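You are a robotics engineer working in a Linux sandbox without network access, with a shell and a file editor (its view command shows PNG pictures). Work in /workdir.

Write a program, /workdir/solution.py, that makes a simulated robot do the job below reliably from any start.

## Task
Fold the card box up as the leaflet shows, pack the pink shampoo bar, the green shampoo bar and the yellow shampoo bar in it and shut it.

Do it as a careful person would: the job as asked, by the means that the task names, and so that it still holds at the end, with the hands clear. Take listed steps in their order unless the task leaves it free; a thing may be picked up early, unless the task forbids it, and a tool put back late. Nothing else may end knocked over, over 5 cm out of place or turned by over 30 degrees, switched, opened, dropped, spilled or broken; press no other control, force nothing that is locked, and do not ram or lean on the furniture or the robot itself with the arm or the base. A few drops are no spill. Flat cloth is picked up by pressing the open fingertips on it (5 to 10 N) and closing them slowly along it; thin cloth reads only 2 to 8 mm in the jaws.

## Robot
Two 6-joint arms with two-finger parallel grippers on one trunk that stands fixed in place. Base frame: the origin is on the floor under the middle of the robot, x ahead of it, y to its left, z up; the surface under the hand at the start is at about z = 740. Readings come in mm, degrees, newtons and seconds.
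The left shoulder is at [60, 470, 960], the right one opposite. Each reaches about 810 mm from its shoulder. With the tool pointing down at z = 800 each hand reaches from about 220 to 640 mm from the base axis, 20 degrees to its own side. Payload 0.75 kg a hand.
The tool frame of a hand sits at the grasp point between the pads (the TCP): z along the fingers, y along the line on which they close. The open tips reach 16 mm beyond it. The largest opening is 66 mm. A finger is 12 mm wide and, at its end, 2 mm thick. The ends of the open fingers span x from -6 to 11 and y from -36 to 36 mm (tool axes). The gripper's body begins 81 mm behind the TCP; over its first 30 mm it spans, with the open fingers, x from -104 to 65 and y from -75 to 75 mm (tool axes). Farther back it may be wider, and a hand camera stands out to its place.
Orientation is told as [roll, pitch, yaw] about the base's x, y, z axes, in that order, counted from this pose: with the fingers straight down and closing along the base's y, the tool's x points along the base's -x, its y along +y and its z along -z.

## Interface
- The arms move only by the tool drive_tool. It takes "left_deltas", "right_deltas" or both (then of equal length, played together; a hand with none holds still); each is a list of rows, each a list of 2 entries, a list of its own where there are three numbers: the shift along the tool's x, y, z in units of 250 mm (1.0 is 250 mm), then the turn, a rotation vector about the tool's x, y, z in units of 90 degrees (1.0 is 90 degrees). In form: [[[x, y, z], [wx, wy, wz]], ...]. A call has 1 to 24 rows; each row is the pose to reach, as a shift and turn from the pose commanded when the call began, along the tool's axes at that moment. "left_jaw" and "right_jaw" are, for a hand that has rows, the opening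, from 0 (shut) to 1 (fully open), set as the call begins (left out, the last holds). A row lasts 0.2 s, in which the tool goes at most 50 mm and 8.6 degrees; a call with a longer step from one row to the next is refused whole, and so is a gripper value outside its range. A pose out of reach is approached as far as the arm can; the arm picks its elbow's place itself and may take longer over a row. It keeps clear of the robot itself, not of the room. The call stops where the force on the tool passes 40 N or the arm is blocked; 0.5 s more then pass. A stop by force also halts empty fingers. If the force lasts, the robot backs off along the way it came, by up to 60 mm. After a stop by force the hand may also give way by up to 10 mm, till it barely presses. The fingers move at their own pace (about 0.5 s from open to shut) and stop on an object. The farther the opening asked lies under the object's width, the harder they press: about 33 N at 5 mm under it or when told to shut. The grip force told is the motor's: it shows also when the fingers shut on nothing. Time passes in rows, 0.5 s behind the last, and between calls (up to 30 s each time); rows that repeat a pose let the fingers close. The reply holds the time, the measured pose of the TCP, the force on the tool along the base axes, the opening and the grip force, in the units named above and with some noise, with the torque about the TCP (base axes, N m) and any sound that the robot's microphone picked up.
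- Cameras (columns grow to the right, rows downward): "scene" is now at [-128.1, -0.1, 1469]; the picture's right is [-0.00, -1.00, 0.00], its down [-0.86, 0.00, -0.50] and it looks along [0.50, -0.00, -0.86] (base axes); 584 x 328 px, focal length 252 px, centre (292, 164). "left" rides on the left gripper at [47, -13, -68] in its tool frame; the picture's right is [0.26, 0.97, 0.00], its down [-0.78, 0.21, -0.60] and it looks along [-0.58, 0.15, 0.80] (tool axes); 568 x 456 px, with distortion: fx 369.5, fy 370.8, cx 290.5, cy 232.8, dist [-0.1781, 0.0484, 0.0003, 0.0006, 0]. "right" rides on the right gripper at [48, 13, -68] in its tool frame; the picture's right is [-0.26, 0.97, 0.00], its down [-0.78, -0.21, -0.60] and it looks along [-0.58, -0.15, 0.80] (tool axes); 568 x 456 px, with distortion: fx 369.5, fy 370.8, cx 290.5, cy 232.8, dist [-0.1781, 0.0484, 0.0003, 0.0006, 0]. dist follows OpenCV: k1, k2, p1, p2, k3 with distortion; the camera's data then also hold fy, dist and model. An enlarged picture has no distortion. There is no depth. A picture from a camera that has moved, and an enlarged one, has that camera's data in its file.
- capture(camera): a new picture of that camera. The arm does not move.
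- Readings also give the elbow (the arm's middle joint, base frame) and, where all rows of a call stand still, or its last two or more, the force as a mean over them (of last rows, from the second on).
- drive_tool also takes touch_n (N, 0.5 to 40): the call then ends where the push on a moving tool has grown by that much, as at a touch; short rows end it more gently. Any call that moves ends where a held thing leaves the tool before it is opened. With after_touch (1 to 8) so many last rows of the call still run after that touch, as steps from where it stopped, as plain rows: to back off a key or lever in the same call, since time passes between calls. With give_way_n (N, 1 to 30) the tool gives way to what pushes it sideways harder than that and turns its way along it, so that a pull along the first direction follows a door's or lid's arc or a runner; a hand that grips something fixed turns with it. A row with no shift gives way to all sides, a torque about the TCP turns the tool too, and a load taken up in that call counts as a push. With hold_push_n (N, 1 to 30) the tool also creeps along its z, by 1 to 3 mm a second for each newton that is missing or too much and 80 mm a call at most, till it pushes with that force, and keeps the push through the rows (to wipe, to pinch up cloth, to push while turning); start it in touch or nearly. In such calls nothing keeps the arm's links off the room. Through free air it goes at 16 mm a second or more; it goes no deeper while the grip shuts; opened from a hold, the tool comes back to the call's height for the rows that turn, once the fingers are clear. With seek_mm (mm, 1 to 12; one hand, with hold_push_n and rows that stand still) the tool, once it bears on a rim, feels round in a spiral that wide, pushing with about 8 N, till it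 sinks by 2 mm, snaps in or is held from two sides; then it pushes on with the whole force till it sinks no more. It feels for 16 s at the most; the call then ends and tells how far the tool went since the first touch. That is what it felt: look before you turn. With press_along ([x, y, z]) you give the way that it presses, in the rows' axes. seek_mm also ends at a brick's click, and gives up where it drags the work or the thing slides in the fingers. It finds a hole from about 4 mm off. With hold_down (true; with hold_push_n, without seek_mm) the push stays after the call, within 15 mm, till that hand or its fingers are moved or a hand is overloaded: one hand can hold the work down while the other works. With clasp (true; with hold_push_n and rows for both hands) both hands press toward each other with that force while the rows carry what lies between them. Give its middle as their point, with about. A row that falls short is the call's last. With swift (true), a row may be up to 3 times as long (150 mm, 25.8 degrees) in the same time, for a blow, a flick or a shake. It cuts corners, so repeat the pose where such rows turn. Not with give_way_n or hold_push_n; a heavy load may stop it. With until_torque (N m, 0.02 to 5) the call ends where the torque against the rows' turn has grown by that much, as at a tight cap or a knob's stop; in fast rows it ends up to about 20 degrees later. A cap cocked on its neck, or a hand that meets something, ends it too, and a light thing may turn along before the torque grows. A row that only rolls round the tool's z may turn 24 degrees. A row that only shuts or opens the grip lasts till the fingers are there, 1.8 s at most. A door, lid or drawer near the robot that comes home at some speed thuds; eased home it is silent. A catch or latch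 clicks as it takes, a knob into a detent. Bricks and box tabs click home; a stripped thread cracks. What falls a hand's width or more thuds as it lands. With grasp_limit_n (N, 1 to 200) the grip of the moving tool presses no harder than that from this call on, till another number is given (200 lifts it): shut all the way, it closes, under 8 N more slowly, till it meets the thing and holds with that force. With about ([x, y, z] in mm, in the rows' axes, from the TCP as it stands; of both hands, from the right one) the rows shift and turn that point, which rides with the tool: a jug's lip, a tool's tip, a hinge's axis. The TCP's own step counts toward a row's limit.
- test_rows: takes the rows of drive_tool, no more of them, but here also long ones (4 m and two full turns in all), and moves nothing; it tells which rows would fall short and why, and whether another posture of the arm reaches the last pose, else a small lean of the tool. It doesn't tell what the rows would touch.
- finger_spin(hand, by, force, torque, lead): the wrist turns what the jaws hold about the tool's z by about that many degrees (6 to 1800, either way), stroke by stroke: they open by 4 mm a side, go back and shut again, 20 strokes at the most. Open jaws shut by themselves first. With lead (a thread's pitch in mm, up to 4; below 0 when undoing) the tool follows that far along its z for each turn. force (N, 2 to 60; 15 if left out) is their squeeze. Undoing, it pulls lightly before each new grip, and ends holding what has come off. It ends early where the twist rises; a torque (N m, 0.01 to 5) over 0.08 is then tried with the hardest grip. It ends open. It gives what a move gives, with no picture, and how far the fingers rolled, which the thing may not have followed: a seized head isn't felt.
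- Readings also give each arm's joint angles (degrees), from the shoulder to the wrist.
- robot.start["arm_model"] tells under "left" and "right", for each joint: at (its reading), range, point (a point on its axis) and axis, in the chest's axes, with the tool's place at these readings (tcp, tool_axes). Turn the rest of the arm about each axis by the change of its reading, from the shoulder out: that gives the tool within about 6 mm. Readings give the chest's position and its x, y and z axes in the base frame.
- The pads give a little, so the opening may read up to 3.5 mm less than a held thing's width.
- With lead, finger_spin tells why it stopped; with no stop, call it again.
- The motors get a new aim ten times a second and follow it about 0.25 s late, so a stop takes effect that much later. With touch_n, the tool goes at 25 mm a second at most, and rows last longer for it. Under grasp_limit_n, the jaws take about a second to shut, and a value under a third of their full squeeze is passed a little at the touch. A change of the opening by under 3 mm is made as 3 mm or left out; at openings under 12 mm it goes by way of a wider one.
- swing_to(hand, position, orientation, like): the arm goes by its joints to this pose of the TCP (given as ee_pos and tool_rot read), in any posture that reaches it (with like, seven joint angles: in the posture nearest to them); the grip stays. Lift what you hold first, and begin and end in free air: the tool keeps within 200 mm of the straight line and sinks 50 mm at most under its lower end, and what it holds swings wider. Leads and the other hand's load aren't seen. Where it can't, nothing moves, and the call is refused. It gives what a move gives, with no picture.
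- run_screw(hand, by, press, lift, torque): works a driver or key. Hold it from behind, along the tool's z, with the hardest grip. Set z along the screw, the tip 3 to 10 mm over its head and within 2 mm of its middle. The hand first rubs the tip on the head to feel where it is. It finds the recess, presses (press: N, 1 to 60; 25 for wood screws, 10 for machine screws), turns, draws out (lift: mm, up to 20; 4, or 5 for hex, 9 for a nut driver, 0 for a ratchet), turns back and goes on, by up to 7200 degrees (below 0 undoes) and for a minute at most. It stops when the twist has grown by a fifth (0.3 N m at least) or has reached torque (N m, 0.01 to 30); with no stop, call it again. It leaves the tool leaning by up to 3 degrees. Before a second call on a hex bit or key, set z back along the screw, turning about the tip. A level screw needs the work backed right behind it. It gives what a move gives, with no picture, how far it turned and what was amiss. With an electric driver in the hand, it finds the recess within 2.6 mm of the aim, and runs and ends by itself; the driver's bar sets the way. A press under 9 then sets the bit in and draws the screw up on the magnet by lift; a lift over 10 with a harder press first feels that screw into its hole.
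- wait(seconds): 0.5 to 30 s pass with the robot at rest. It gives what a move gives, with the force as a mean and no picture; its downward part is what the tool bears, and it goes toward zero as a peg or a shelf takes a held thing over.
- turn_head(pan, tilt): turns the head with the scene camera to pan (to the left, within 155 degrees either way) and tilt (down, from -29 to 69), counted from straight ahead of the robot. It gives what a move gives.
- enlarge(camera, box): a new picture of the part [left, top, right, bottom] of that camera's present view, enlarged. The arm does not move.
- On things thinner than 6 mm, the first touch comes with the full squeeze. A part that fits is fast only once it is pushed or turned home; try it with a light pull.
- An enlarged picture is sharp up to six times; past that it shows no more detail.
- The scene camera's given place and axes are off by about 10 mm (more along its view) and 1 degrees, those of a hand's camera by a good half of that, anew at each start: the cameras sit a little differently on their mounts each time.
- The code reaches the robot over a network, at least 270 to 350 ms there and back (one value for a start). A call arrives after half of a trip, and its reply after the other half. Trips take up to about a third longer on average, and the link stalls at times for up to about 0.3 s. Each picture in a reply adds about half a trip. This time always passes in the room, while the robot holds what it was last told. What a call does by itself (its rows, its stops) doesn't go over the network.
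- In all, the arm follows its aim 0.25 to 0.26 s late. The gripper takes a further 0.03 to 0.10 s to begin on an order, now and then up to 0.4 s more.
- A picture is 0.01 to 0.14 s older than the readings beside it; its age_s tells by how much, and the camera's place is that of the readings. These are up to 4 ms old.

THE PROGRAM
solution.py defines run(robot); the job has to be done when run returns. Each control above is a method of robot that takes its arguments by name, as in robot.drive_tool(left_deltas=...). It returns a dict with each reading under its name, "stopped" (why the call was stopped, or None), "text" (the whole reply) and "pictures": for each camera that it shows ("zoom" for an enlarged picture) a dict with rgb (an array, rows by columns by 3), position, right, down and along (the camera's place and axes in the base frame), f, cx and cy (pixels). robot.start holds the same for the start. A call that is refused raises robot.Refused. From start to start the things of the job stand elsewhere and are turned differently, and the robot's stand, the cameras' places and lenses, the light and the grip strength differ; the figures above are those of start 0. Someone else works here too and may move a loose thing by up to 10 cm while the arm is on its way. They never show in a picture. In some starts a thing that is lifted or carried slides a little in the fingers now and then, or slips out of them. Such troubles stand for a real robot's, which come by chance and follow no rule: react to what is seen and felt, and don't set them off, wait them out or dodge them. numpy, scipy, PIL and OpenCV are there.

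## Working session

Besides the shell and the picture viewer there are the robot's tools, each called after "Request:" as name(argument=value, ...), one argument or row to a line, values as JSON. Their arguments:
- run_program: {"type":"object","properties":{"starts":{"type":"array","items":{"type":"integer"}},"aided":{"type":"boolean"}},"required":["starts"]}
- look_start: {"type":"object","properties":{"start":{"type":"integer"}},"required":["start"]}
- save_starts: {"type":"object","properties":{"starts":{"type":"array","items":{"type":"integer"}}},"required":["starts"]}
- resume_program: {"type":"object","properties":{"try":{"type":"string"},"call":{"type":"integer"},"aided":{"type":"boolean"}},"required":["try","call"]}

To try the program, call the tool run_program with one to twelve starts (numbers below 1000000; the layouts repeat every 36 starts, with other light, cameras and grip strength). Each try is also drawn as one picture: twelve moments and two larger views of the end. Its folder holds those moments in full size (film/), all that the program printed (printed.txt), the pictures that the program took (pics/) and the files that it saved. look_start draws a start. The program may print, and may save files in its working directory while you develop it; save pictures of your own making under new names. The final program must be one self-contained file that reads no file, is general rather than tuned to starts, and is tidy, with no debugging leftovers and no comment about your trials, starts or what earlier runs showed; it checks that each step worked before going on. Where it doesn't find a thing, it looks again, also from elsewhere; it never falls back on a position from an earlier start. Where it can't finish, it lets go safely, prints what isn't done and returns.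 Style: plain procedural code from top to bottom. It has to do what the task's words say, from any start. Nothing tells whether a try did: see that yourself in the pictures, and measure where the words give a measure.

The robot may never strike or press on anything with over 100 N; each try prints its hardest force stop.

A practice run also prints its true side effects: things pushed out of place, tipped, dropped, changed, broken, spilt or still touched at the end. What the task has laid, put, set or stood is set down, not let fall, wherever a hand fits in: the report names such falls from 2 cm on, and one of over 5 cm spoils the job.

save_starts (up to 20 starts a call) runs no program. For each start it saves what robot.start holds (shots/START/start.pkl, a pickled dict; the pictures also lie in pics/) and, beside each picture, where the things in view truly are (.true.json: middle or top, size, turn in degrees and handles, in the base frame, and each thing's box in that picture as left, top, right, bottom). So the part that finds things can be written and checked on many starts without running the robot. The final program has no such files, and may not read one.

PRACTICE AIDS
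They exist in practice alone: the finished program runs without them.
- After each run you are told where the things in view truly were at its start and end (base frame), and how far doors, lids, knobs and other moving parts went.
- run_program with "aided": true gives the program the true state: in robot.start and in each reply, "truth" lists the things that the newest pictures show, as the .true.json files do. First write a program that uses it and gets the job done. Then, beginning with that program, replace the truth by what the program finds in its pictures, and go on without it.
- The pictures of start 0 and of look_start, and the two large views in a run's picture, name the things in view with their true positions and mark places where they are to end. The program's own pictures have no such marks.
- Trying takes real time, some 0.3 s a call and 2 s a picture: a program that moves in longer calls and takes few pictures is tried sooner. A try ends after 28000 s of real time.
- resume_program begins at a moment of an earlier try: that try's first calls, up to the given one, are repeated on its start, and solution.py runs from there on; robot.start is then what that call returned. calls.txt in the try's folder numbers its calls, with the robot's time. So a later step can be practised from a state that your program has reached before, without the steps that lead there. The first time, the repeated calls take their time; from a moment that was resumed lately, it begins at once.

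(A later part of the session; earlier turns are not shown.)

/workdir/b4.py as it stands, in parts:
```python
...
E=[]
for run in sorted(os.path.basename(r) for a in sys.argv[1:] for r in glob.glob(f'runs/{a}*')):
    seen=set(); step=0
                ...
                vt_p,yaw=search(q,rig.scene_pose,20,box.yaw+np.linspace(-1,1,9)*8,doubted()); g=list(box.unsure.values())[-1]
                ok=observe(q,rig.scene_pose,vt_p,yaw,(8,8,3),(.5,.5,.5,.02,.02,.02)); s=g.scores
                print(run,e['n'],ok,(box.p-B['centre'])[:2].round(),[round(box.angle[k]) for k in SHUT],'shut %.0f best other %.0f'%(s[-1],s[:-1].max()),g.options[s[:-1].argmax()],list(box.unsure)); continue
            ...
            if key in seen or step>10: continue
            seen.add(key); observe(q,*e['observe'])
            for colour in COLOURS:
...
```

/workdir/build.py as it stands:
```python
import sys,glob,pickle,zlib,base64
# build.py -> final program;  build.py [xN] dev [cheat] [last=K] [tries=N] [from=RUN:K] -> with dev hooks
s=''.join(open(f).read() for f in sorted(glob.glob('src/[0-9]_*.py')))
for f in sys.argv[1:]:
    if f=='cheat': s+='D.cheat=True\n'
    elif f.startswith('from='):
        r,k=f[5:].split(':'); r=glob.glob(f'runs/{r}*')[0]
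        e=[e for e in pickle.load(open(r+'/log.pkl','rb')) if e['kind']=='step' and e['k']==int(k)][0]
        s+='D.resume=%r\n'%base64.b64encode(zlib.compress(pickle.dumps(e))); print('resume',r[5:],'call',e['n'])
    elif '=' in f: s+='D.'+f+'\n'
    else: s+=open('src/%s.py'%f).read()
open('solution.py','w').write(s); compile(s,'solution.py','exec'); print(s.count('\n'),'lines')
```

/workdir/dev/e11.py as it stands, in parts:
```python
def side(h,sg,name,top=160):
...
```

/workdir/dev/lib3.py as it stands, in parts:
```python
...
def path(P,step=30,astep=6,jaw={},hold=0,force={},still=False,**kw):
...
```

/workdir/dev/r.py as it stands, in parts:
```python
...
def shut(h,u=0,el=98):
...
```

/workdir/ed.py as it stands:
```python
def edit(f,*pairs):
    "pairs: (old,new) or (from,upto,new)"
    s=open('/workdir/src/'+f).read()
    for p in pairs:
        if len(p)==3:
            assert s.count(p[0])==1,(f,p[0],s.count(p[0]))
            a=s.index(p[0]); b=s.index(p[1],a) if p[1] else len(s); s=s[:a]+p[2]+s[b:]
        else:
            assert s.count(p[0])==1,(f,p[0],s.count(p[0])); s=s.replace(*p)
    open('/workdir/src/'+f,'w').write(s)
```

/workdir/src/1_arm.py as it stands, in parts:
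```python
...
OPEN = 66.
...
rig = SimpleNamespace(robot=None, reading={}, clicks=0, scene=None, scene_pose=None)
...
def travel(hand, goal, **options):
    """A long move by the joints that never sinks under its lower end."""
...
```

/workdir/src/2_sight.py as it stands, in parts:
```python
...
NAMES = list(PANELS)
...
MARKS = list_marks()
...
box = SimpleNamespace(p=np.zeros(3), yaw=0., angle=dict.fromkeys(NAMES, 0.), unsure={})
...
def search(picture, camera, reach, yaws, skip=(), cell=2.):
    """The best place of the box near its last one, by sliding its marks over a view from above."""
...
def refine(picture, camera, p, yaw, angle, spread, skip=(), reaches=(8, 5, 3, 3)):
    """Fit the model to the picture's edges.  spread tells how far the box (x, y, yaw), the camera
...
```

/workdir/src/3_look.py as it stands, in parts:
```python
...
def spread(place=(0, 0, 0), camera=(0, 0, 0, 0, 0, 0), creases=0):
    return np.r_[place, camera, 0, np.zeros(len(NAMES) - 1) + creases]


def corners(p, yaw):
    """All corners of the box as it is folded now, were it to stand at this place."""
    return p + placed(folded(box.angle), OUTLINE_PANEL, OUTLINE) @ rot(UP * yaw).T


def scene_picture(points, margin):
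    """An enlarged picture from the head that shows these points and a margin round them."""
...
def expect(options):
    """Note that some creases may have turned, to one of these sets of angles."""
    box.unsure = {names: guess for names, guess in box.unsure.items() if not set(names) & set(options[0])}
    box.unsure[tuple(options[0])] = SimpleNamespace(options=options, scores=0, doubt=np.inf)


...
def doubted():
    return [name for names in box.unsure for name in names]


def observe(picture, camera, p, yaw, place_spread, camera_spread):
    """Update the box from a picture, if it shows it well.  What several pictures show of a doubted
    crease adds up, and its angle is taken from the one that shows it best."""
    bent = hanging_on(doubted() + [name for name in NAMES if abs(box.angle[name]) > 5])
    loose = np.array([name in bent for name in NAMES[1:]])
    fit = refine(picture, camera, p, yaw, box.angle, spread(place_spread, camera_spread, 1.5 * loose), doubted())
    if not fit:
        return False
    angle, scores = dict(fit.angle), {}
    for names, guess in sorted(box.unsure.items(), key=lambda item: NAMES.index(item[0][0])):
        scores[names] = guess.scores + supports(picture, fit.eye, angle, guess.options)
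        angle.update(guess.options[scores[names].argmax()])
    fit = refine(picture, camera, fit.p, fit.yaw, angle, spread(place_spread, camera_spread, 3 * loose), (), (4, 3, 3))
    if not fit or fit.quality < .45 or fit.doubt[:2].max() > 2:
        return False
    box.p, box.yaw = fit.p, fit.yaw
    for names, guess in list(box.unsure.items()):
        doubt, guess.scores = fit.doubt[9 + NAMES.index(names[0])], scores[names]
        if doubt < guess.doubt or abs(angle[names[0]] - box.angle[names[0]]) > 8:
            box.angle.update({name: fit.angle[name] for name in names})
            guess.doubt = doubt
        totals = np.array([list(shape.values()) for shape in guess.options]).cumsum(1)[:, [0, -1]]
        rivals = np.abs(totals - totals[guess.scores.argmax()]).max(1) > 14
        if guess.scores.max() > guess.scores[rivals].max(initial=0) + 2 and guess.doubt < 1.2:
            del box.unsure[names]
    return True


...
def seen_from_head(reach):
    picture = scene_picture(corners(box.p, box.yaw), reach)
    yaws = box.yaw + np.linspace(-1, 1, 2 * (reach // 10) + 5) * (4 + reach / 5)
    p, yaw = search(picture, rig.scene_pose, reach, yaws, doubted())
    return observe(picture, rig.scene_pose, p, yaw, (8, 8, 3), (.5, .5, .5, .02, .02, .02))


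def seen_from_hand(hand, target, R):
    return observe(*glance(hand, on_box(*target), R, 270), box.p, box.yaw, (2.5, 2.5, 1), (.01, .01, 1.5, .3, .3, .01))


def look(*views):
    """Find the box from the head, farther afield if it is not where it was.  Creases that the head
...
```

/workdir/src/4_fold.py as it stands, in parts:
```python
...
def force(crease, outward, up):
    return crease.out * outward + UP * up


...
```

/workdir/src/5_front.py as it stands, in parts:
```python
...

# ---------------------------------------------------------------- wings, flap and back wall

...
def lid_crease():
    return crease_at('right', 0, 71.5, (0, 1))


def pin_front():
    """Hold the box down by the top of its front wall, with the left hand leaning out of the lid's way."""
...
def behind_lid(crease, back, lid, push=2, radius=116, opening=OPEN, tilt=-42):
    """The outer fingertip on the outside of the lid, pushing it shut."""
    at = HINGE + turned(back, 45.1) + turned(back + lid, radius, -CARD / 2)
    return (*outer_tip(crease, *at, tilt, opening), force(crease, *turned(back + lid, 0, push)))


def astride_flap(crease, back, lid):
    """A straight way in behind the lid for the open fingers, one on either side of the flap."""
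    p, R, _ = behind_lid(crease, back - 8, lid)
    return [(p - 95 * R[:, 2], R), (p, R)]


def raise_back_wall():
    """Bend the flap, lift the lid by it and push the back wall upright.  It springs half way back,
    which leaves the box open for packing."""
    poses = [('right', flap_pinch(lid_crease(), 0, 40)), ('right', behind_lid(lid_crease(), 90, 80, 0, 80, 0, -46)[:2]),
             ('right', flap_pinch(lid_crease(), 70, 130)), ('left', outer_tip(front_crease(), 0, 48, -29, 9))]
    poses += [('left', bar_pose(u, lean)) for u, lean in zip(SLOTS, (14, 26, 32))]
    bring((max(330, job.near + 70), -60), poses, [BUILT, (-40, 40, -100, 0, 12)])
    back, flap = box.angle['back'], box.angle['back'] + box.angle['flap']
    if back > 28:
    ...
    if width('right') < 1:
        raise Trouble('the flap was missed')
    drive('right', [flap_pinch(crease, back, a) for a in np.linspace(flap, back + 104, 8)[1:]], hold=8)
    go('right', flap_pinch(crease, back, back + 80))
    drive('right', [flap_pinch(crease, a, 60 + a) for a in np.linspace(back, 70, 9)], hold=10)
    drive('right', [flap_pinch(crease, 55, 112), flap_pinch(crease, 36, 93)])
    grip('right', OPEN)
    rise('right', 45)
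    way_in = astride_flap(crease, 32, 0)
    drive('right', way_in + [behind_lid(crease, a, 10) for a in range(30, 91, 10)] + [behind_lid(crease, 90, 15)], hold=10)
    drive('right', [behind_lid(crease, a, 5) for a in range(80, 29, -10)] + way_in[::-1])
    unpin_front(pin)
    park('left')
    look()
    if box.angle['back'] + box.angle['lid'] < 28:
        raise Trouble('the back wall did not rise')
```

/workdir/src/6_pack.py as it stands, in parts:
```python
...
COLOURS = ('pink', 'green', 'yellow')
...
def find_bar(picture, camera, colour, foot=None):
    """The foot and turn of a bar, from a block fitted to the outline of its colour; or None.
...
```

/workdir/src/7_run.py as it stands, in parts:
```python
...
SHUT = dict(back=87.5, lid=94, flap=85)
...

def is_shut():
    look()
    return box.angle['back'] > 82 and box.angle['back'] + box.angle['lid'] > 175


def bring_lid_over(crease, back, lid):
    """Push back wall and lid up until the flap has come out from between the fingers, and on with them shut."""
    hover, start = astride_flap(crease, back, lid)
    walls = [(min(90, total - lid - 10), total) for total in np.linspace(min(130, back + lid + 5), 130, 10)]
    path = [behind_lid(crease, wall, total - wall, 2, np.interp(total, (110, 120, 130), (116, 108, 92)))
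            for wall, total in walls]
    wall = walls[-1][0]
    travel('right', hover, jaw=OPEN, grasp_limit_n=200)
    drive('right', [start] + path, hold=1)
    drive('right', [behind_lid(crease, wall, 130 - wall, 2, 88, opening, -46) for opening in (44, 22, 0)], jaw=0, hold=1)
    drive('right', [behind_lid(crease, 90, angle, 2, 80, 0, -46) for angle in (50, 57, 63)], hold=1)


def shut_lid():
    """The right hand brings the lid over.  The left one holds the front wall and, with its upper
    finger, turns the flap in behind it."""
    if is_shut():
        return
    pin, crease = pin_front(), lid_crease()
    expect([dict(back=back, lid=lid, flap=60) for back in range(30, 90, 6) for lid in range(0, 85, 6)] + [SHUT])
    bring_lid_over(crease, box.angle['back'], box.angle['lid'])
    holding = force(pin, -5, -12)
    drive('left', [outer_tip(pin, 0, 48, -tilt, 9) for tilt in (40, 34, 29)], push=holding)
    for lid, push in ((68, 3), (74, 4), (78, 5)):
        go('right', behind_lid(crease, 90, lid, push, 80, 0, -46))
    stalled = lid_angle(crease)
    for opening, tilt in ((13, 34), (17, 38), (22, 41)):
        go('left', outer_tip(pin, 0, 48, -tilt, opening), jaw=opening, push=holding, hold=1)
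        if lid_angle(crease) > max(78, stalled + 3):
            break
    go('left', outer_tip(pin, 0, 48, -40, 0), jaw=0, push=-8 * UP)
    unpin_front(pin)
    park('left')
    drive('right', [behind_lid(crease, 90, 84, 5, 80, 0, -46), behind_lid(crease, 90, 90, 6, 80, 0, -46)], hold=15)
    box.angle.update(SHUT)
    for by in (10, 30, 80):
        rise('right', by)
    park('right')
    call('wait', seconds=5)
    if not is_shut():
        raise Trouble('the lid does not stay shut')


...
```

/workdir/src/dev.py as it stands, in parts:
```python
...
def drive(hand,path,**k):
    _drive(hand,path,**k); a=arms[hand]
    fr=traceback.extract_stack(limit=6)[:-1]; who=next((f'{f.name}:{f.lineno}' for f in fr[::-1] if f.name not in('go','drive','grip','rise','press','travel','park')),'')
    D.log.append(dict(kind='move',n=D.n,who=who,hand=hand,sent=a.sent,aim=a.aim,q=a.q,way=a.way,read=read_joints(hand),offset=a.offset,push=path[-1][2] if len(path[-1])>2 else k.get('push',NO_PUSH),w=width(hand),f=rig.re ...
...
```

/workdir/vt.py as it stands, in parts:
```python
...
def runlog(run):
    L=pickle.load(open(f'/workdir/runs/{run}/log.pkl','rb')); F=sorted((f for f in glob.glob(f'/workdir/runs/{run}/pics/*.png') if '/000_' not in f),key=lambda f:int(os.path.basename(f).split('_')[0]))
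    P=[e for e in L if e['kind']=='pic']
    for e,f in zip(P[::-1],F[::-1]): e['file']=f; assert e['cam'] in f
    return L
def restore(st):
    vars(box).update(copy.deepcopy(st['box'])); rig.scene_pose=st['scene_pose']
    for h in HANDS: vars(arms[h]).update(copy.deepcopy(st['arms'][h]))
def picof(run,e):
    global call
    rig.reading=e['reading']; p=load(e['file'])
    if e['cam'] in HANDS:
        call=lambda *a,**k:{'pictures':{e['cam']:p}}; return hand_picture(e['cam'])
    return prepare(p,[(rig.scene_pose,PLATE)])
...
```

View /workdir/m.png

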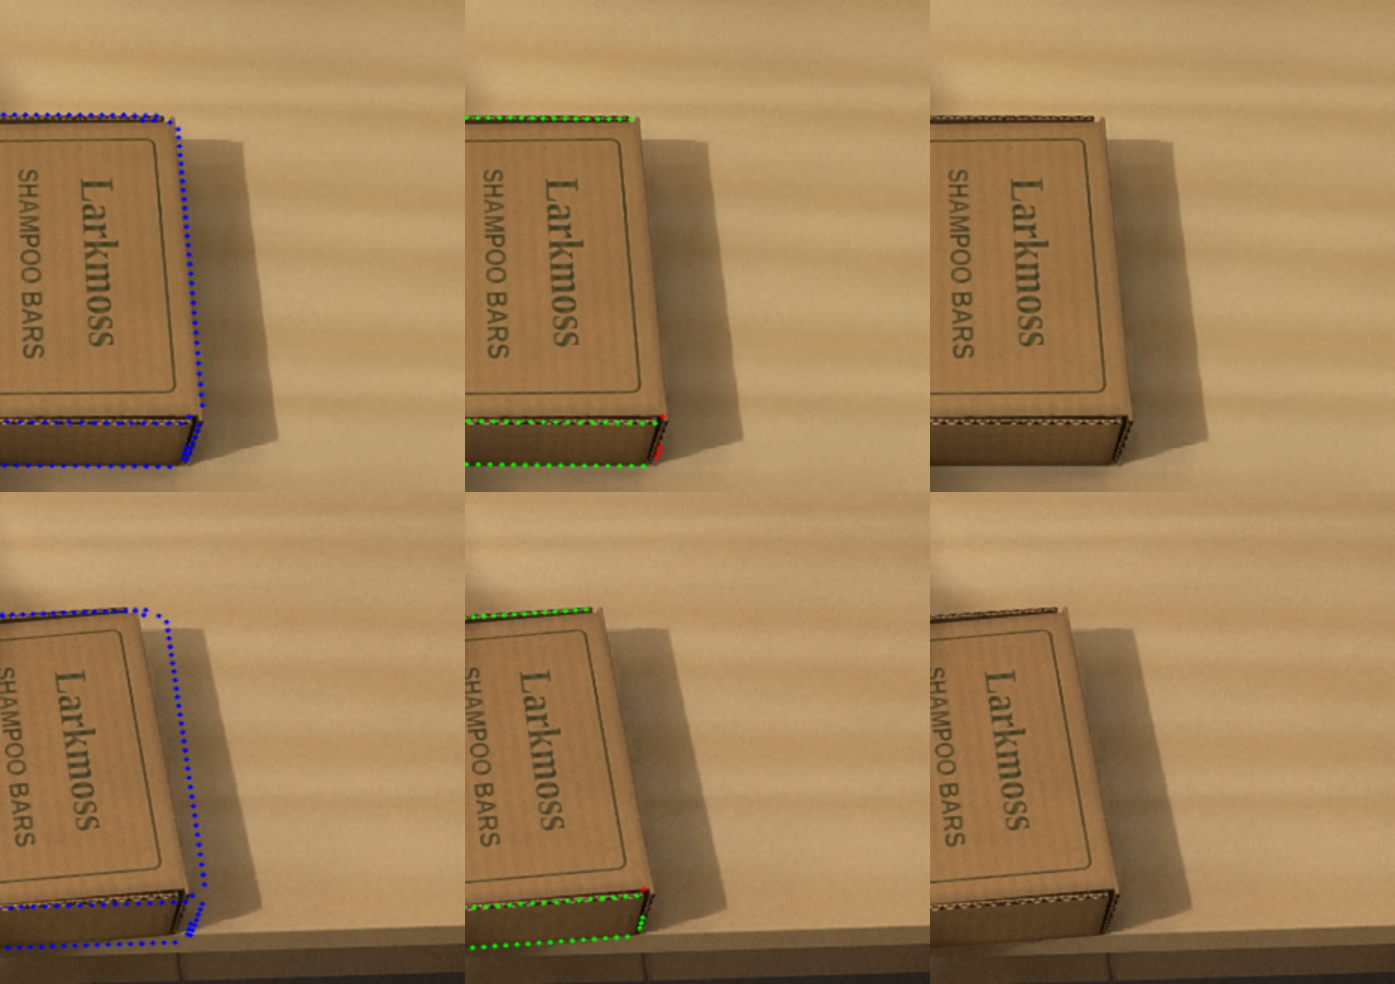

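```bash
cd /workdir; export OMP_NUM_THREADS=1 OPENBLAS_NUM_THREADS=1; cat > /tmp/e.py <<'E'
import sys; sys.path.insert(0,'/workdir')
from ed import edit
edit('3_look.py',
("def observe(picture, camera, p, yaw, place_spread, camera_spread):","def observe(picture, camera, places, place_spread, camera_spread):"),
('''    fit = refine(picture, camera, p, yaw, box.angle, spread(place_spread, camera_spread, 1.5 * loose), doubted())
''','''    fits = [refine(picture, camera, *place, box.angle, spread(place_spread, camera_spread, 1.5 * loose), doubted())
            for place in places]
    fit = max(filter(None, fits), key=lambda fit: fit.quality, default=None)
'''),
('''    p, yaw = search(picture, rig.scene_pose, reach, yaws, doubted())
    return observe(picture, rig.scene_pose, p, yaw, (8''','''    places = [search(picture, rig.scene_pose, reach, yaws, skip) for skip in {(), tuple(doubted())}]
    return observe(picture, rig.scene_pose, places + [(box.p, box.yaw)], (8'''),
('''270), box.p, box.yaw, (2.5''','''270), [(box.p, box.yaw)], (2.5'''))
E
python3 /tmp/e.py; sed -i "s/ok=observe(q,rig.scene_pose,vt_p,yaw,/ok=observe(q,rig.scene_pose,[(vt_p,yaw),(box.p,box.yaw),search(q,rig.scene_pose,20,box.yaw+np.linspace(-1,1,9)*8)],/; s/observe(q,\*e\['observe'\])/o=e['observe']; observe(q,*(o if len(o)==4 else (o[0],[o[1:3]],*o[3:])))/" b4.py; python3 b4.py 084; cat lay.py; python3 lay.py | head -40; cat mock.py
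```

```text
084_start1 784 True [-1. -3.] [89, 92, 84] shut 31 best other -12 {'back': 84, 'lid': 24, 'flap': 60} []
084_start15 1076 True [-0.  2.] [89, 92, 85] shut 34 best other 1 {'back': 84, 'lid': 18, 'flap': 60} []
084_start33 883 True [ 2. -2.] [88, 92, 85] shut 27 best other 1 {'back': 84, 'lid': 72, 'flap': 60} []
084_start7 805 True [1. 1.] [84, 42, 59] shut 3 best other 20 {'back': 84, 'lid': 42, 'flap': 60} []
084_start7 836 True [  1. -11.] [47, 84, 60] shut -9 best other 12 {'back': 48, 'lid': 84, 'flap': 60} [('back', 'lid', 'flap')]
pink 1 25 [0.9 0.5] [0.6 0.6] [2.1 1.4]
pink -1 5 [-0.1  1.4] [0.6 0.4] [0.9 2.2]
green 0 26 [1.2 1. ] [0.7 0.5] [2.3 1.6]
yellow 1 11 [-0.5  0.7] [1.4 0.3] [2.5 1.1]
yellow -1 9 [2.2 1.1] [0.7 0.4] [3.3 1.7]
import json,pickle,numpy as np
for s in range(36):
    T={};bars=[]
    for c in ['scene','left','right']:
        for t in json.load(open(f'shots/{s}/pics/000_{c}.true.json'))['things']:
            if t['name']=='shampoo bar':
                if t['centre'] not in [b[0] for b in bars]: bars.append((t['centre'],t['yaw']))
            else: T[t['name']]=t
    N={'centre':[0,0,0],'yaw':0}; b=T.get('card box',N); d=T.get('drying board',N); L=T.get('box leaflet',N); st=pickle.load(open(f'shots/{s}/start.pkl','rb'))
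    I=lambda v:','.join('%d'%x for x in v)
    print(s,I(b['centre']),int(b['yaw']),'|',I(d['centre'][:2]),int(d['yaw']),'|',I(L['centre'][:2]),int(L['yaw']),'|',sorted(int(np.hypot(x[0][0]-60,x[0][1]-470)) for x in bars),'|','%.0f'%st['pictures']['left']['f'],[k for k in T if not k.startswith('card box') and k not in ('drying board','box leaflet')] or '')
    if L is not N: LL=L
print(LL)
0 381,-84,741 -178 | 499,220 65 | 0,0 0 | [415, 505, 594] | 370 
1 337,-182,741 177 | 411,175 148 | 628,-239 -97 | [455, 458, 479] | 370 
2 352,-143,741 -175 | 431,192 26 | 0,0 0 | [385, 463, 544] | 370 
3 372,-110,741 154 | 0,0 0 | 0,0 0 | [401, 489, 578] | 370 
4 409,-84,741 -158 | 0,0 0 | 0,0 0 | [432, 516, 601] | 370 
5 345,-258,741 -147 | 428,122 -68 | 0,0 0 | [475, 506, 550] | 370 
6 305,-66,741 146 | 440,285 -104 | 0,0 0 | [334, 422, 510] | 370 
7 339,-206,741 160 | 561,153 -1 | 0,0 0 | [550, 592, 644] | 370 
8 400,9,741 172 | 386,325 -108 | 0,0 0 | [267, 356, 445] | 370 
9 318,-173,741 176 | 420,193 -11 | 0,0 0 | [421, 454, 501] | 370 
10 337,-142,741 -168 | 482,256 -154 | 0,0 0 | [404, 473, 547] | 370 
11 411,-40,741 -161 | 448,248 115 | 0,0 0 | [401, 447, 504] | 370 
12 361,-182,741 -24 | 436,215 100 | 0,0 0 | [394, 454, 523] | 370 
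13 353,-141,741 150 | 495,212 114 | 0,0 0 | [460, 505, 562] | 370 
14 378,-183,741 167 | 502,161 112 | 0,0 0 | [495, 539, 594] | 370 
15 452,-86,741 -150 | 467,179 -86 | 0,0 0 | [434, 500, 571] | 370 
16 399,-133,741 168 | 431,208 5 | 0,0 0 | [403, 454, 517] | 370 
17 323,-81,741 10 | 519,272 114 | 0,0 0 | [443, 499, 564] | 370 
18 357,-114,741 166 | 0,0 0 | 0,0 0 | [408, 498, 588] | 370 
19 419,-299,741 178 | 395,71 14 | 0,0 0 | [441, 520, 603] | 370 
20 332,-37,741 -141 | 428,394 -97 | 0,0 0 | [286, 375, 465] | 370 
21 367,-77,741 153 | 501,259 -64 | 0,0 0 | [439, 488, 549] | 370 
22 275,-122,741 177 | 422,199 11 | 640,-146 -87 | [389, 452, 522] | 370 
23 339,-200,741 158 | 414,165 -83 | 661,-166 -97 | [411, 467, 532] | 370 
24 344,-198,741 -179 | 436,225 -67 | 0,0 0 | [405, 448, 504] | 370 
25 290,-9,741 164 | 525,255 73 | 0,0 0 | [423, 512, 601] | 370 
26 374,-177,741 -20 | 425,279 -93 | 0,0 0 | [332, 411, 495] | 370 
27 398,-26,741 -172 | 340,348 178 | 0,0 0 | [284, 305, 348] | 370 
28 438,-121,741 -179 | 0,0 0 | 0,0 0 | [537, 555, 585] | 370 
29 387,-220,741 -166 | 414,156 139 | 0,0 0 | [473, 480, 482] | 370 
30 292,-107,741 145 | 516,165 118 | 0,0 0 | [513, 548, 596] | 370 
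31 314,-134,741 -178 | 0,0 0 | 677,-230 -83 | [567, 626, 692] | 370 
32 301,-228,741 179 | 445,175 17 | 0,0 0 | [414, 485, 560] | 370 
33 424,-173,741 158 | 548,136 96 | 0,0 0 | [526, 591, 662] | 370 
34 406,-108,741 -159 | 0,0 0 | 0,0 0 | [429, 470, 524] | 370 
35 316,-56,741 160 | 369,282 -30 | 0,0 0 | [361, 370, 374] | 370 
{'name': 'box leaflet', 'centre': [677.0, -230.0, 873.0], 'size': [420.0, 193.0, 265.0], 'yaw': -83.0, 'tilt': 0, 'foot_top_z': [740.0, 1005.0], 'box': [132, 208, 574, 481]}
"kinematic dry run of the whole job on the 36 layouts"
import vt,traceback
from vt import *
G=vt.__dict__; S=SimpleNamespace()
def things(s):
    T={}; B=[]
    for c in ('scene','left','right'):
        for t in json.load(open(f'shots/{s}/pics/000_{c}.true.json'))['things']:
            if t['name']=='shampoo bar':
                if not any(np.allclose(t['centre'],b['centre'],atol=2) for b in B): B.append(t)
            else: T[t['name']]=t
    return T,B
def call(control,**a):
    for h in HANDS:
        if h+'_jaw' in a: S.w[h]=a[h+'_jaw']*OPEN
        if h+'_deltas' in a: S.t+=.2*len(a[h+'_deltas'])
    S.t+=.9; return {'stopped':None}
_plan=plan_rows
def plan_rows(hand,*a):
    rows=_plan(hand,*a); q0=arms[hand].q
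    for _,(p,R),q,_ in rows:
        body=p+np.array([(0,75,-96),(0,-75,-96),(65,0,-81),(-65,0,-81)])@R.T
        if not np.all((body[:,0]>180)|(body[:,2]>850)): S.warn.add('plate@'+S.step)
        if np.abs(q-q0).max()>35: S.warn.add('jump%d@'%np.abs(q-q0).argmax()+S.step)
        q0=q
        hull=p+np.array([(x,y,z) for x in(-104,65) for y in(-75,75) for z in(-81,-111)]+[(0,0,16)])@R.T
        d=(hull-S.leaf[0])@S.leaf[1]
        if ((np.abs(d[:,0])<150)&(d[:,1]>(hull[:,2]-740)*.65)&(hull[:,2]<740+190)).any(): S.warn.add('leaflet@'+S.step)
    return rows
def width(h): return S.w[h] if S.w[h]>0 else S.hold
def observe(*a):
    for names,o in box.unsure.items():
        n=names[0]; o=o.options
        if n=='front': box.angle.update(o[-1])
        elif n=='back': box.angle.update(o[-2] if 'flap' in names else dict(back=37,lid=0))
        elif n=='top': box.angle[n]=68 if o[-1][n]>60 else 14
        elif n=='flap': box.angle[n]=55
        elif n[0] in('side','wing'): a=box.angle[n]; box.angle[n]=18 if a<6 else 42 if a<30 else 88
    box.unsure={}; return True
_stroke=stroke
def stroke(c,length,angle,top,curl):
    S.hold=span(length,56-length if angle<6 else min(31,62-turned(angle,length,-1.5)[0]),angle,1); _stroke(c,length,angle,top,curl); S.hold=2
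def find_bar(p,c,colour,foot=None):
    return SimpleNamespace(p=fingertip('left')-HOLD*UP,yaw=0) if foot else S.bars[colour]
_place=place_bar; _take=take_bar
def take_bar(*a): S.hold=50; return _take(*a)
def place_bar(colour,u,lean): _place(colour,u,lean); S.bars[colour].p=on_box(u,0,3); S.hold=2; S.out.append('l%d'%lean)
_choose=choose_place
def choose_place(wish,poses,room,yaws):
    v,pl=_choose(wish,poses,room,yaws)
    if pl and len(yaws)>1:
        i=intrusion(*pl,room); S.out.append(('.' if pl[0] is box.p else '%d,%d,%d'%(*pl[0][:2],pl[1]-180))+('!%d'%i if i>1 else ''))
    return v,pl
_drag=drag
def drag(h,a,by):
    S.out.append('drag %d,%d'%tuple((a+by)[:2])); _drag(h,a,by)
    for b in S.bars.values():
        if h=='left' and np.linalg.norm((b.p-a)[:2])<5: b.p=b.p+by
G.update(call=call,plan_rows=plan_rows,width=width,observe=observe,stroke=stroke,find_bar=find_bar,place_bar=place_bar,take_bar=take_bar,choose_place=choose_place,drag=drag,
  read_joints=lambda h:arms[h].q,scene_picture=lambda *a:None,seen_from_head=observe,look_now=lambda h:(None,None))
for s in (map(int,sys.argv[1:]) if sys.argv[1:] else range(36)):
    T,B=things(s); b=T['card box']; S.w=dict(left=66,right=66); S.hold=2; S.t=0; S.warn=set(); S.out=[]; S.step=''
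    box.p,box.yaw,box.angle,box.unsure=vec(*b['centre'][:2],TABLE),b['yaw']%360,dict.fromkeys(NAMES,0.),{}
    for h in HANDS:
        a=arms[h]; a.aim=a.sent=(SHOULDER[h]+(250,0,70),DOWN); a.q=inverse(h,*a.aim)
    S.bars={c:SimpleNamespace(p=vec(*t['centre'][:2],748),yaw=t['yaw']) for c,t in zip(COLOURS,B)}
    P=np.array([t['centre'] for t in B]); d=T.get('drying board') or dict(centre=P.mean(0),yaw=heading(P[0]-P[2])+90,size=things(0)[0]['drying board']['size']); y,x=np.mgrid[-d['size'][1]/2:d['size'][1]/2+1:6,-d['size'][0]/2:d['size'][0]/2+1:6]
    job.obstacles=np.vstack([np.c_[x.ravel(),y.ravel(),0*x.ravel()]@rot(UP*d['yaw']).T+(*d['centre'][:2],748)]+[k.p+BAR[1::2]@rot(UP*k.yaw).T+8*UP for k in S.bars.values()]); job.slots={}
    x=corners(box.p,box.yaw)[:,0]; job.near,job.far=x.min(),max(512,x.max()+12)
    lf=T.get('box leaflet'); S.leaf=(vec(lf['centre'][0]-60,lf['centre'][1],0) if lf else vec(9e3,0,0),np.array([[0,1,0],[1,0,0],[0,0,1.]]))
    start='%d,%d,%d near %d far %d'%(*box.p[:2],box.yaw-180,job.near,job.far)
    try:
        for k,(what,step) in list(enumerate(STEPS))[1:]:
            S.step=str(k); S.out.append('|'); step()
        r='OK'
    except Trouble as e:
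        r='FAIL %s %s'%(e,[f.name for f in traceback.extract_tb(e.__traceback__)[1:]])
    print(s,start,' '.join(S.out),r,*sorted(S.warn),flush=True)
```

View /workdir/runs/084_start33/film/11_1949s.png

```text
The path /workdir/runs/084_start33/film/11_1949s.png does not exist. Please provide a valid path.
```

```bash
cd /workdir; export OMP_NUM_THREADS=1 OPENBLAS_NUM_THREADS=1; cat > /tmp/e.py <<'E'
import sys; sys.path.insert(0,'/workdir')
from ed import edit
edit('3_look.py',
('''    fit = max(filter(None, fits), key=lambda fit: fit.quality, default=None)
    if not fit:
        return False
    angle, scores = dict(fit.angle), {}
''','''    fit = max(filter(None, fits), key=lambda fit: fit.quality, default=None)
    if not fit or fit.quality < .45:
        return False
    angle, scores = dict(fit.angle), {}
'''),
("    if not fit or fit.quality < .45 or fit.doubt[:2].max() > 2:","    if not fit or fit.doubt[:2].max() > 2:"))
edit('5_front.py',
('def astride_flap(','def raise_back_wall(','''def astride_flap(crease):
    """A straight way in behind the half raised lid for the open fingers, one on either side of the flap."""
    p, R, _ = behind_lid(crease, 25, 0)
    return [(p - 95 * R[:, 2], R), (p, R)]


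'''),("astride_flap(crease, 32, 0)","astride_flap(crease)"))
edit('7_run.py',
('def is_shut(','    holding = force(','''def is_shut():
    """A lid that is not down leaves a bar in sight, or else hides the edge of the far side."""
    box.angle.update(SHUT)
    picture = scene_picture(corners(box.p, box.yaw), 30)
    place = search(picture, rig.scene_pose, 30, box.yaw + np.arange(-10, 11, 2))
    fits = [refine(picture, rig.scene_pose, *at, box.angle, spread((8, 8, 3))) for at in (place, (box.p, box.yaw))]
    bars = [find_bar(picture, rig.scene_pose, colour) for colour in COLOURS]
    far = MARKS.panel == NAMES.index(('side', -1))
    return not any(bars) and any(fit.quality > .5 and far[fit.matched].sum() > .7 * far[fit.shown].sum()
                                 for fit in filter(None, fits))


def bring_lid_over(crease):
    """Push back wall and lid up until the flap has come out from between the fingers, and on with them shut."""
    hover, start = astride_flap(crease)
    travel('right', hover, jaw=OPEN, grasp_limit_n=200)
    drive('right', [start] + [behind_lid(crease, back, 10) for back in range(30, 91, 12)]
          + [behind_lid(crease, 90, lid, 2, radius) for lid, radius in ((20, 116), (30, 108), (40, 92))], hold=1)
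    drive('right', [behind_lid(crease, 90, 40, 2, 88, opening, -46) for opening in (44, 22, 0)], jaw=0, hold=1)
    drive('right', [behind_lid(crease, 90, lid, 2, 80, 0, -46) for lid in (50, 57, 63)], hold=1)


def shut_lid():
    """The right hand brings the lid over.  The left one holds the front wall and, with its upper
    finger, turns the flap in behind it."""
    if 'lid' in doubted() and is_shut():
        return
    look()
    pin, crease = pin_front(), lid_crease()
    expect([dict(back=back, lid=lid, flap=65) for back in range(30, 91, 6) for lid in range(0, 85, 6)])
    bring_lid_over(crease)
'''),
("    box.angle.update(SHUT)\n    for by","    for by"))
E
python3 /tmp/e.py; cat > t18.py <<'E'
import vt
from vt import *
for run in sorted(os.path.basename(r) for a in sys.argv[1:] for r in glob.glob(f'runs/{a}*')):
    step=0
    for e in runlog(run):
        if e['kind']=='step': step=e['k']
        if e['kind']=='pic' and e['cam']=='zoom' and step==11 and e['state']['box']['unsure']:
            restore(e['state']); vars(job).update(e['state']['job']); q=picof(run,e); vt.scene_picture=lambda *a:q; r=is_shut()
            place = search(q, rig.scene_pose, 30, box.yaw + np.arange(-10, 11, 2)); far = MARKS.panel == NAMES.index(('side', -1))
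            fits = [refine(q, rig.scene_pose, *at, box.angle, spread((8, 8, 3))) for at in (place, (box.p, box.yaw))]
            print(run,e['n'],r,e['T']['back wall']['now'],e['T']['lid']['now'],[(round(f.quality,2),int(far[f.matched].sum()),int(far[f.shown].sum())) for f in fits if f],[bool(find_bar(q,rig.scene_pose,c)) for c in COLOURS])
E
python3 t18.py 084 083_start{0,12,22}; ls runs/084_start33/film; python3 mv.py 084_start33 856 884 B L P box | cut -c1-120
```

```text
084_start1 784 False 87.4 95.0 [(np.float64(0.71), 0, 22), (np.float64(0.49), 0, 22)] [False, False, False]
084_start15 1076 False 87.4 94.4 [(np.float64(0.64), 4, 22), (np.float64(0.44), 8, 22)] [False, False, False]
084_start33 883 False 87.3 94.6 [(np.float64(0.68), 1, 22), (np.float64(0.47), 0, 22)] [False, False, False]
084_start7 805 False 87.4 94.0 [(np.float64(0.62), 1, 22), (np.float64(0.62), 1, 22)] [False, False, False]
084_start7 836 False 87.4 95.1 [(np.float64(0.65), 1, 22), (np.float64(0.49), 0, 22)] [False, False, False]
084_start8 700 False 41.5 26.2 [(np.float64(0.27), 6, 22), (np.float64(0.54), 0, 22)] [True, True, True]
084_start8 728 False 59.7 51.7 [(np.float64(0.21), 6, 22), (np.float64(0.26), 0, 22)] [True, True, True]
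084_start8 729 False 59.7 51.7 [(np.float64(0.37), 1, 22), (np.float64(0.34), 2, 22)] [True, True, True]
084_start8 758 False 36.4 49.6 [(np.float64(0.26), 0, 22), (np.float64(0.12), 3, 22)] [True, True, True]
084_start8 759 False 36.4 49.6 [(np.float64(0.27), 1, 22), (np.float64(0.13), 2, 22)] [True, True, True]
084_start8 795 False 38.3 49.7 [(np.float64(0.28), 19, 22), (np.float64(0.08), 3, 22)] [False, True, True]
084_start8 796 False 38.3 49.7 [(np.float64(0.22), 17, 22), (np.float64(0.11), 3, 22)] [True, True, True]
00_0s.png
01_45s.png
02_105s.png
03_174s.png
04_276s.png
05_429s.png
06_664s.png
07_822s.png
08_1014s.png
09_1256s.png
10_1633s.png
11_1948s.png
856 l glance:863       tip  109 -104 146.0 err  -1  -0 -2.9 w 66.0 f  0 B 34 L nan P 57 box 2 1 0 t0
858 l pin_front:1421   tip   -1  -63 113.4 err  -1   2  0.1 w  9.0 f  0 B 34 L -2 P nan box 3 -2 0 t0
859 l pin_front:1422   tip   -0  -64  55.4 err  -0   0 -2.7 w  9.0 f  0 B 34 L -2 P nan box 3 -2 0 t0
860 l pin_front:1423   tip   -2  -64  52.5 err  -2   1  1.3 w  7.4 f  0 B 34 L -2 P nan box 3 -3 0 t0
861 r shut_lid:1712    tip   -2  272 199.7 err  -2   2 -1.6 w 65.6 f  0 B 34 L nan P 57 box 3 -3 0 t0
862 r shut_lid:1713    tip   -1  188  82.6 err  -1  -0 -0.7 w 65.6 f  0 B nan L -2 P 72 box 3 -3 0 t0
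863 r shut_lid:1714    tip   -1   -7 136.6 err  -1   0  1.0 w 65.6 f  0 B nan L 38 P 72 box 3 -3 0 t0
864 r shut_lid:1716    tip    1   17 111.4 err   1  -1 -0.6 w  0.0 f 23 B 84 L 48 P 72 box 3 -4 0 t0
865 r shut_lid:1717    tip   -1    3  87.1 err  -1   2  2.8 w  0.0 f 23 B 91 L 59 P 70 box 2 -5 0 t0
866 l shut_lid:1719    tip   -5  -64  48.0 err  -5   0 -2.2 w  7.6 f  0 B 91 L 60 P 108 box 0 -7 1 t0
867 r shut_lid:1721    tip   -3   -1  82.3 err  -3   1  4.3 w  0.0 f 23 B 91 L 63 P 111 box 0 -7 1 t0
868 r shut_lid:1721    tip   -3   -4  73.9 err  -3   1  3.7 w  0.0 f 23 B 91 L 70 P 114 box 0 -7 1 t0
869 r shut_lid:1721    tip   -3   -5  72.1 err  -3   1  7.2 w  0.0 f 23 B 91 L 71 P 113 box 0 -7 1 t0
870 l shut_lid:1724    tip   -5  -65  47.7 err  -5  -2 -3.9 w  8.0 f  0 B 91 L 72 P 118 box 0 -8 1 t0
871 l shut_lid:1724    tip   -6  -65  50.0 err  -5  -4 -3.2 w 13.2 f  0 B 88 L 74 P 123 box -1 -11 1 t0
872 l shut_lid:1724    tip   -6  -66  52.1 err  -6  -6 -3.1 w 17.6 f  0 B 88 L 73 P 127 box -2 -13 1 t0
873 l shut_lid:1727    tip   -0  -71  45.2 err  -0  -2 -2.7 w  0.0 f 24 B 86 L 84 P 100 box -1 -12 2 t0
874 l unpin_front:1430 tip   -0 -148  92.5 err  -0   0 -2.4 w  0.0 f 23 B 86 L 84 P 91 box 1 -13 3 t0
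875 l shut_lid:1729    tip   -9 -140 209.0 err   4  -3 -1.1 w  0.0 f 24 B 86 L 85 P 91 box 1 -13 3 t0
876 l shut_lid:1729    tip   35 -527 277.8 err   0   0  3.8 w 66.0 f  0 B 86 L 85 P 91 box 1 -13 3 t0
877 r shut_lid:1730    tip   -1   -9  46.3 err  -1  -1 -1.8 w  0.0 f 23 B 89 L 94 P 86 box 1 -13 3 t0
878 r shut_lid:1732    tip   -2  -10  57.5 err  -1  -0  1.2 w  0.0 f 23 B 87 L 95 P 85 box 1 -13 3 t0
879 r shut_lid:1732    tip   -2  -10  88.9 err   0  -0  1.3 w  0.0 f 23 B 87 L 95 P 85 box 1 -13 3 t0
880 r shut_lid:1732    tip    1  -10 169.7 err   3   0  0.8 w  0.0 f 23 B 87 L 95 P 85 box 1 -13 3 t0
881 r shut_lid:1733    tip   31  414 276.0 err   1   1  2.0 w 66.0 f  0 B 87 L nan P nan box 1 -13 3 t0
```

```bash
cd /workdir; export OMP_NUM_THREADS=1 OPENBLAS_NUM_THREADS=1; sed -i 's/    fits = \[refine(picture, rig.scene_pose, \*at, box.angle, spread((8, 8, 3))) for at in (place, (box.p, box.yaw))\]/    fits = [refine(picture, rig.scene_pose, *at, box.angle, spread((8, 8, 3), creases=1.5))\n            for at in (place, (box.p, box.yaw))]/' src/7_run.py; sed -i 's/spread((8, 8, 3)))/spread((8, 8, 3),creases=1.5))/; s/round(f.quality,2)/int(100*f.quality)/' t18.py; python3 t18.py 084 083_start{0,12,22}
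```

```text
084_start1 784 True 87.4 95.0 [(90, 21, 22), (65, 20, 22)] [False, False, False]
084_start15 1076 True 87.4 94.4 [(87, 20, 22), (58, 20, 21)] [False, False, False]
084_start33 883 True 87.3 94.6 [(91, 22, 22), (65, 22, 22)] [False, False, False]
084_start7 805 True 87.4 94.0 [(87, 21, 22), (87, 21, 22)] [False, False, False]
084_start7 836 True 87.4 95.1 [(80, 22, 22), (65, 22, 22)] [False, False, False]
084_start8 700 False 41.5 26.2 [(38, 5, 11), (68, 12, 12)] [True, True, True]
084_start8 728 False 59.7 51.7 [(22, 4, 22), (31, 0, 22)] [True, True, True]
084_start8 729 False 59.7 51.7 [(55, 16, 21), (43, 13, 22)] [True, True, True]
084_start8 758 False 36.4 49.6 [(26, 2, 22), (14, 6, 22)] [True, True, True]
084_start8 759 False 36.4 49.6 [(26, 1, 22), (12, 2, 22)] [True, True, True]
084_start8 795 False 38.3 49.7 [(22, 14, 22), (12, 4, 22)] [False, True, True]
084_start8 796 False 38.3 49.7 [(23, 17, 22), (12, 4, 22)] [True, True, True]
```

View /workdir/runs/084_start33/film/11_1948s.png

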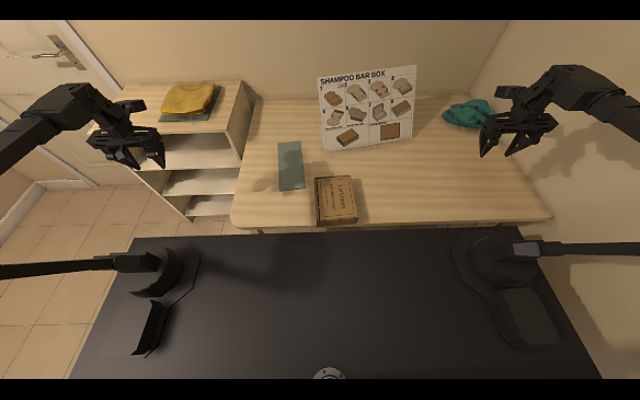

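```bash
cd /workdir; export OMP_NUM_THREADS=1 OPENBLAS_NUM_THREADS=1; sed -i 's/any(fit.quality > .5 and far/any(fit.quality > .65 and far/' src/7_run.py; sed -i 's/^G.update(call=call,/G.update(is_shut=lambda:True,call=call,/' mock.py; time python3 mock.py 31 19 28 7 5 20 27 2>&1 | cut -c1-260; python3 build.py dev tries=5
```

```text
31 314,-134,2 near 170 far 512 | drag 340,-219 | 390,-220,-10 | 370,-220,0 | . | 350,-100,0 | . | 410,-90,0 | 380,-110,0 | 330,-60,0 | l0 l12 drag 582,106 l24 | OK
19 419,-299,-2 near 275 far 574 | drag 339,-269 | 430,-250,0 | 350,-250,0 | 340,-250,0 | 320,-90,10!71 | 370,-160,-10 | 420,-160,0 | . | 330,-70,0!64 | l0 l12 l32 | OK jump5@5
28 438,-121,1 near 295 far 592 | drag 340,-219 | 450,-220,0 | 370,-220,0 | . | 350,-100,0 | . | 410,-90,10 | 380,-110,0 | 360,-60,0 | l0 l16 l32 | OK
7 339,-206,-20 near 140 far 518 | | 390,-220,-10 | 370,-220,0 | . | 350,-100,0 | . | 410,-90,0 | 380,-110,0 | 330,-60,0 | l0 l4 l24 | OK
5 345,-258,33 near 167 far 589 | drag 370,-216 | 370,-220,0 | . | . | 310,-120,0 | 370,-120,0 | 410,-90,0 | 380,-110,0 | 330,-60,0 | l0 l4 l24 | OK
20 332,-37,39 near 152 far 587 | drag 302,-105 | 400,-220,0 | . | . | 350,-100,0 | . | 410,-90,0 | 380,-110,0 | 330,-60,0 | l0 l4 l24 | OK jump5@1
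27 398,-26,8 near 244 far 568 | drag 342,-219 | 400,-220,0 | . | . | 350,-100,0 | . | 410,-90,0 | 380,-110,0 | 330,-60,0 | l0 l4 l24 | OK
1927 lines
real	1m17.363s
user	1m16.481s
sys	0m0.056s
```

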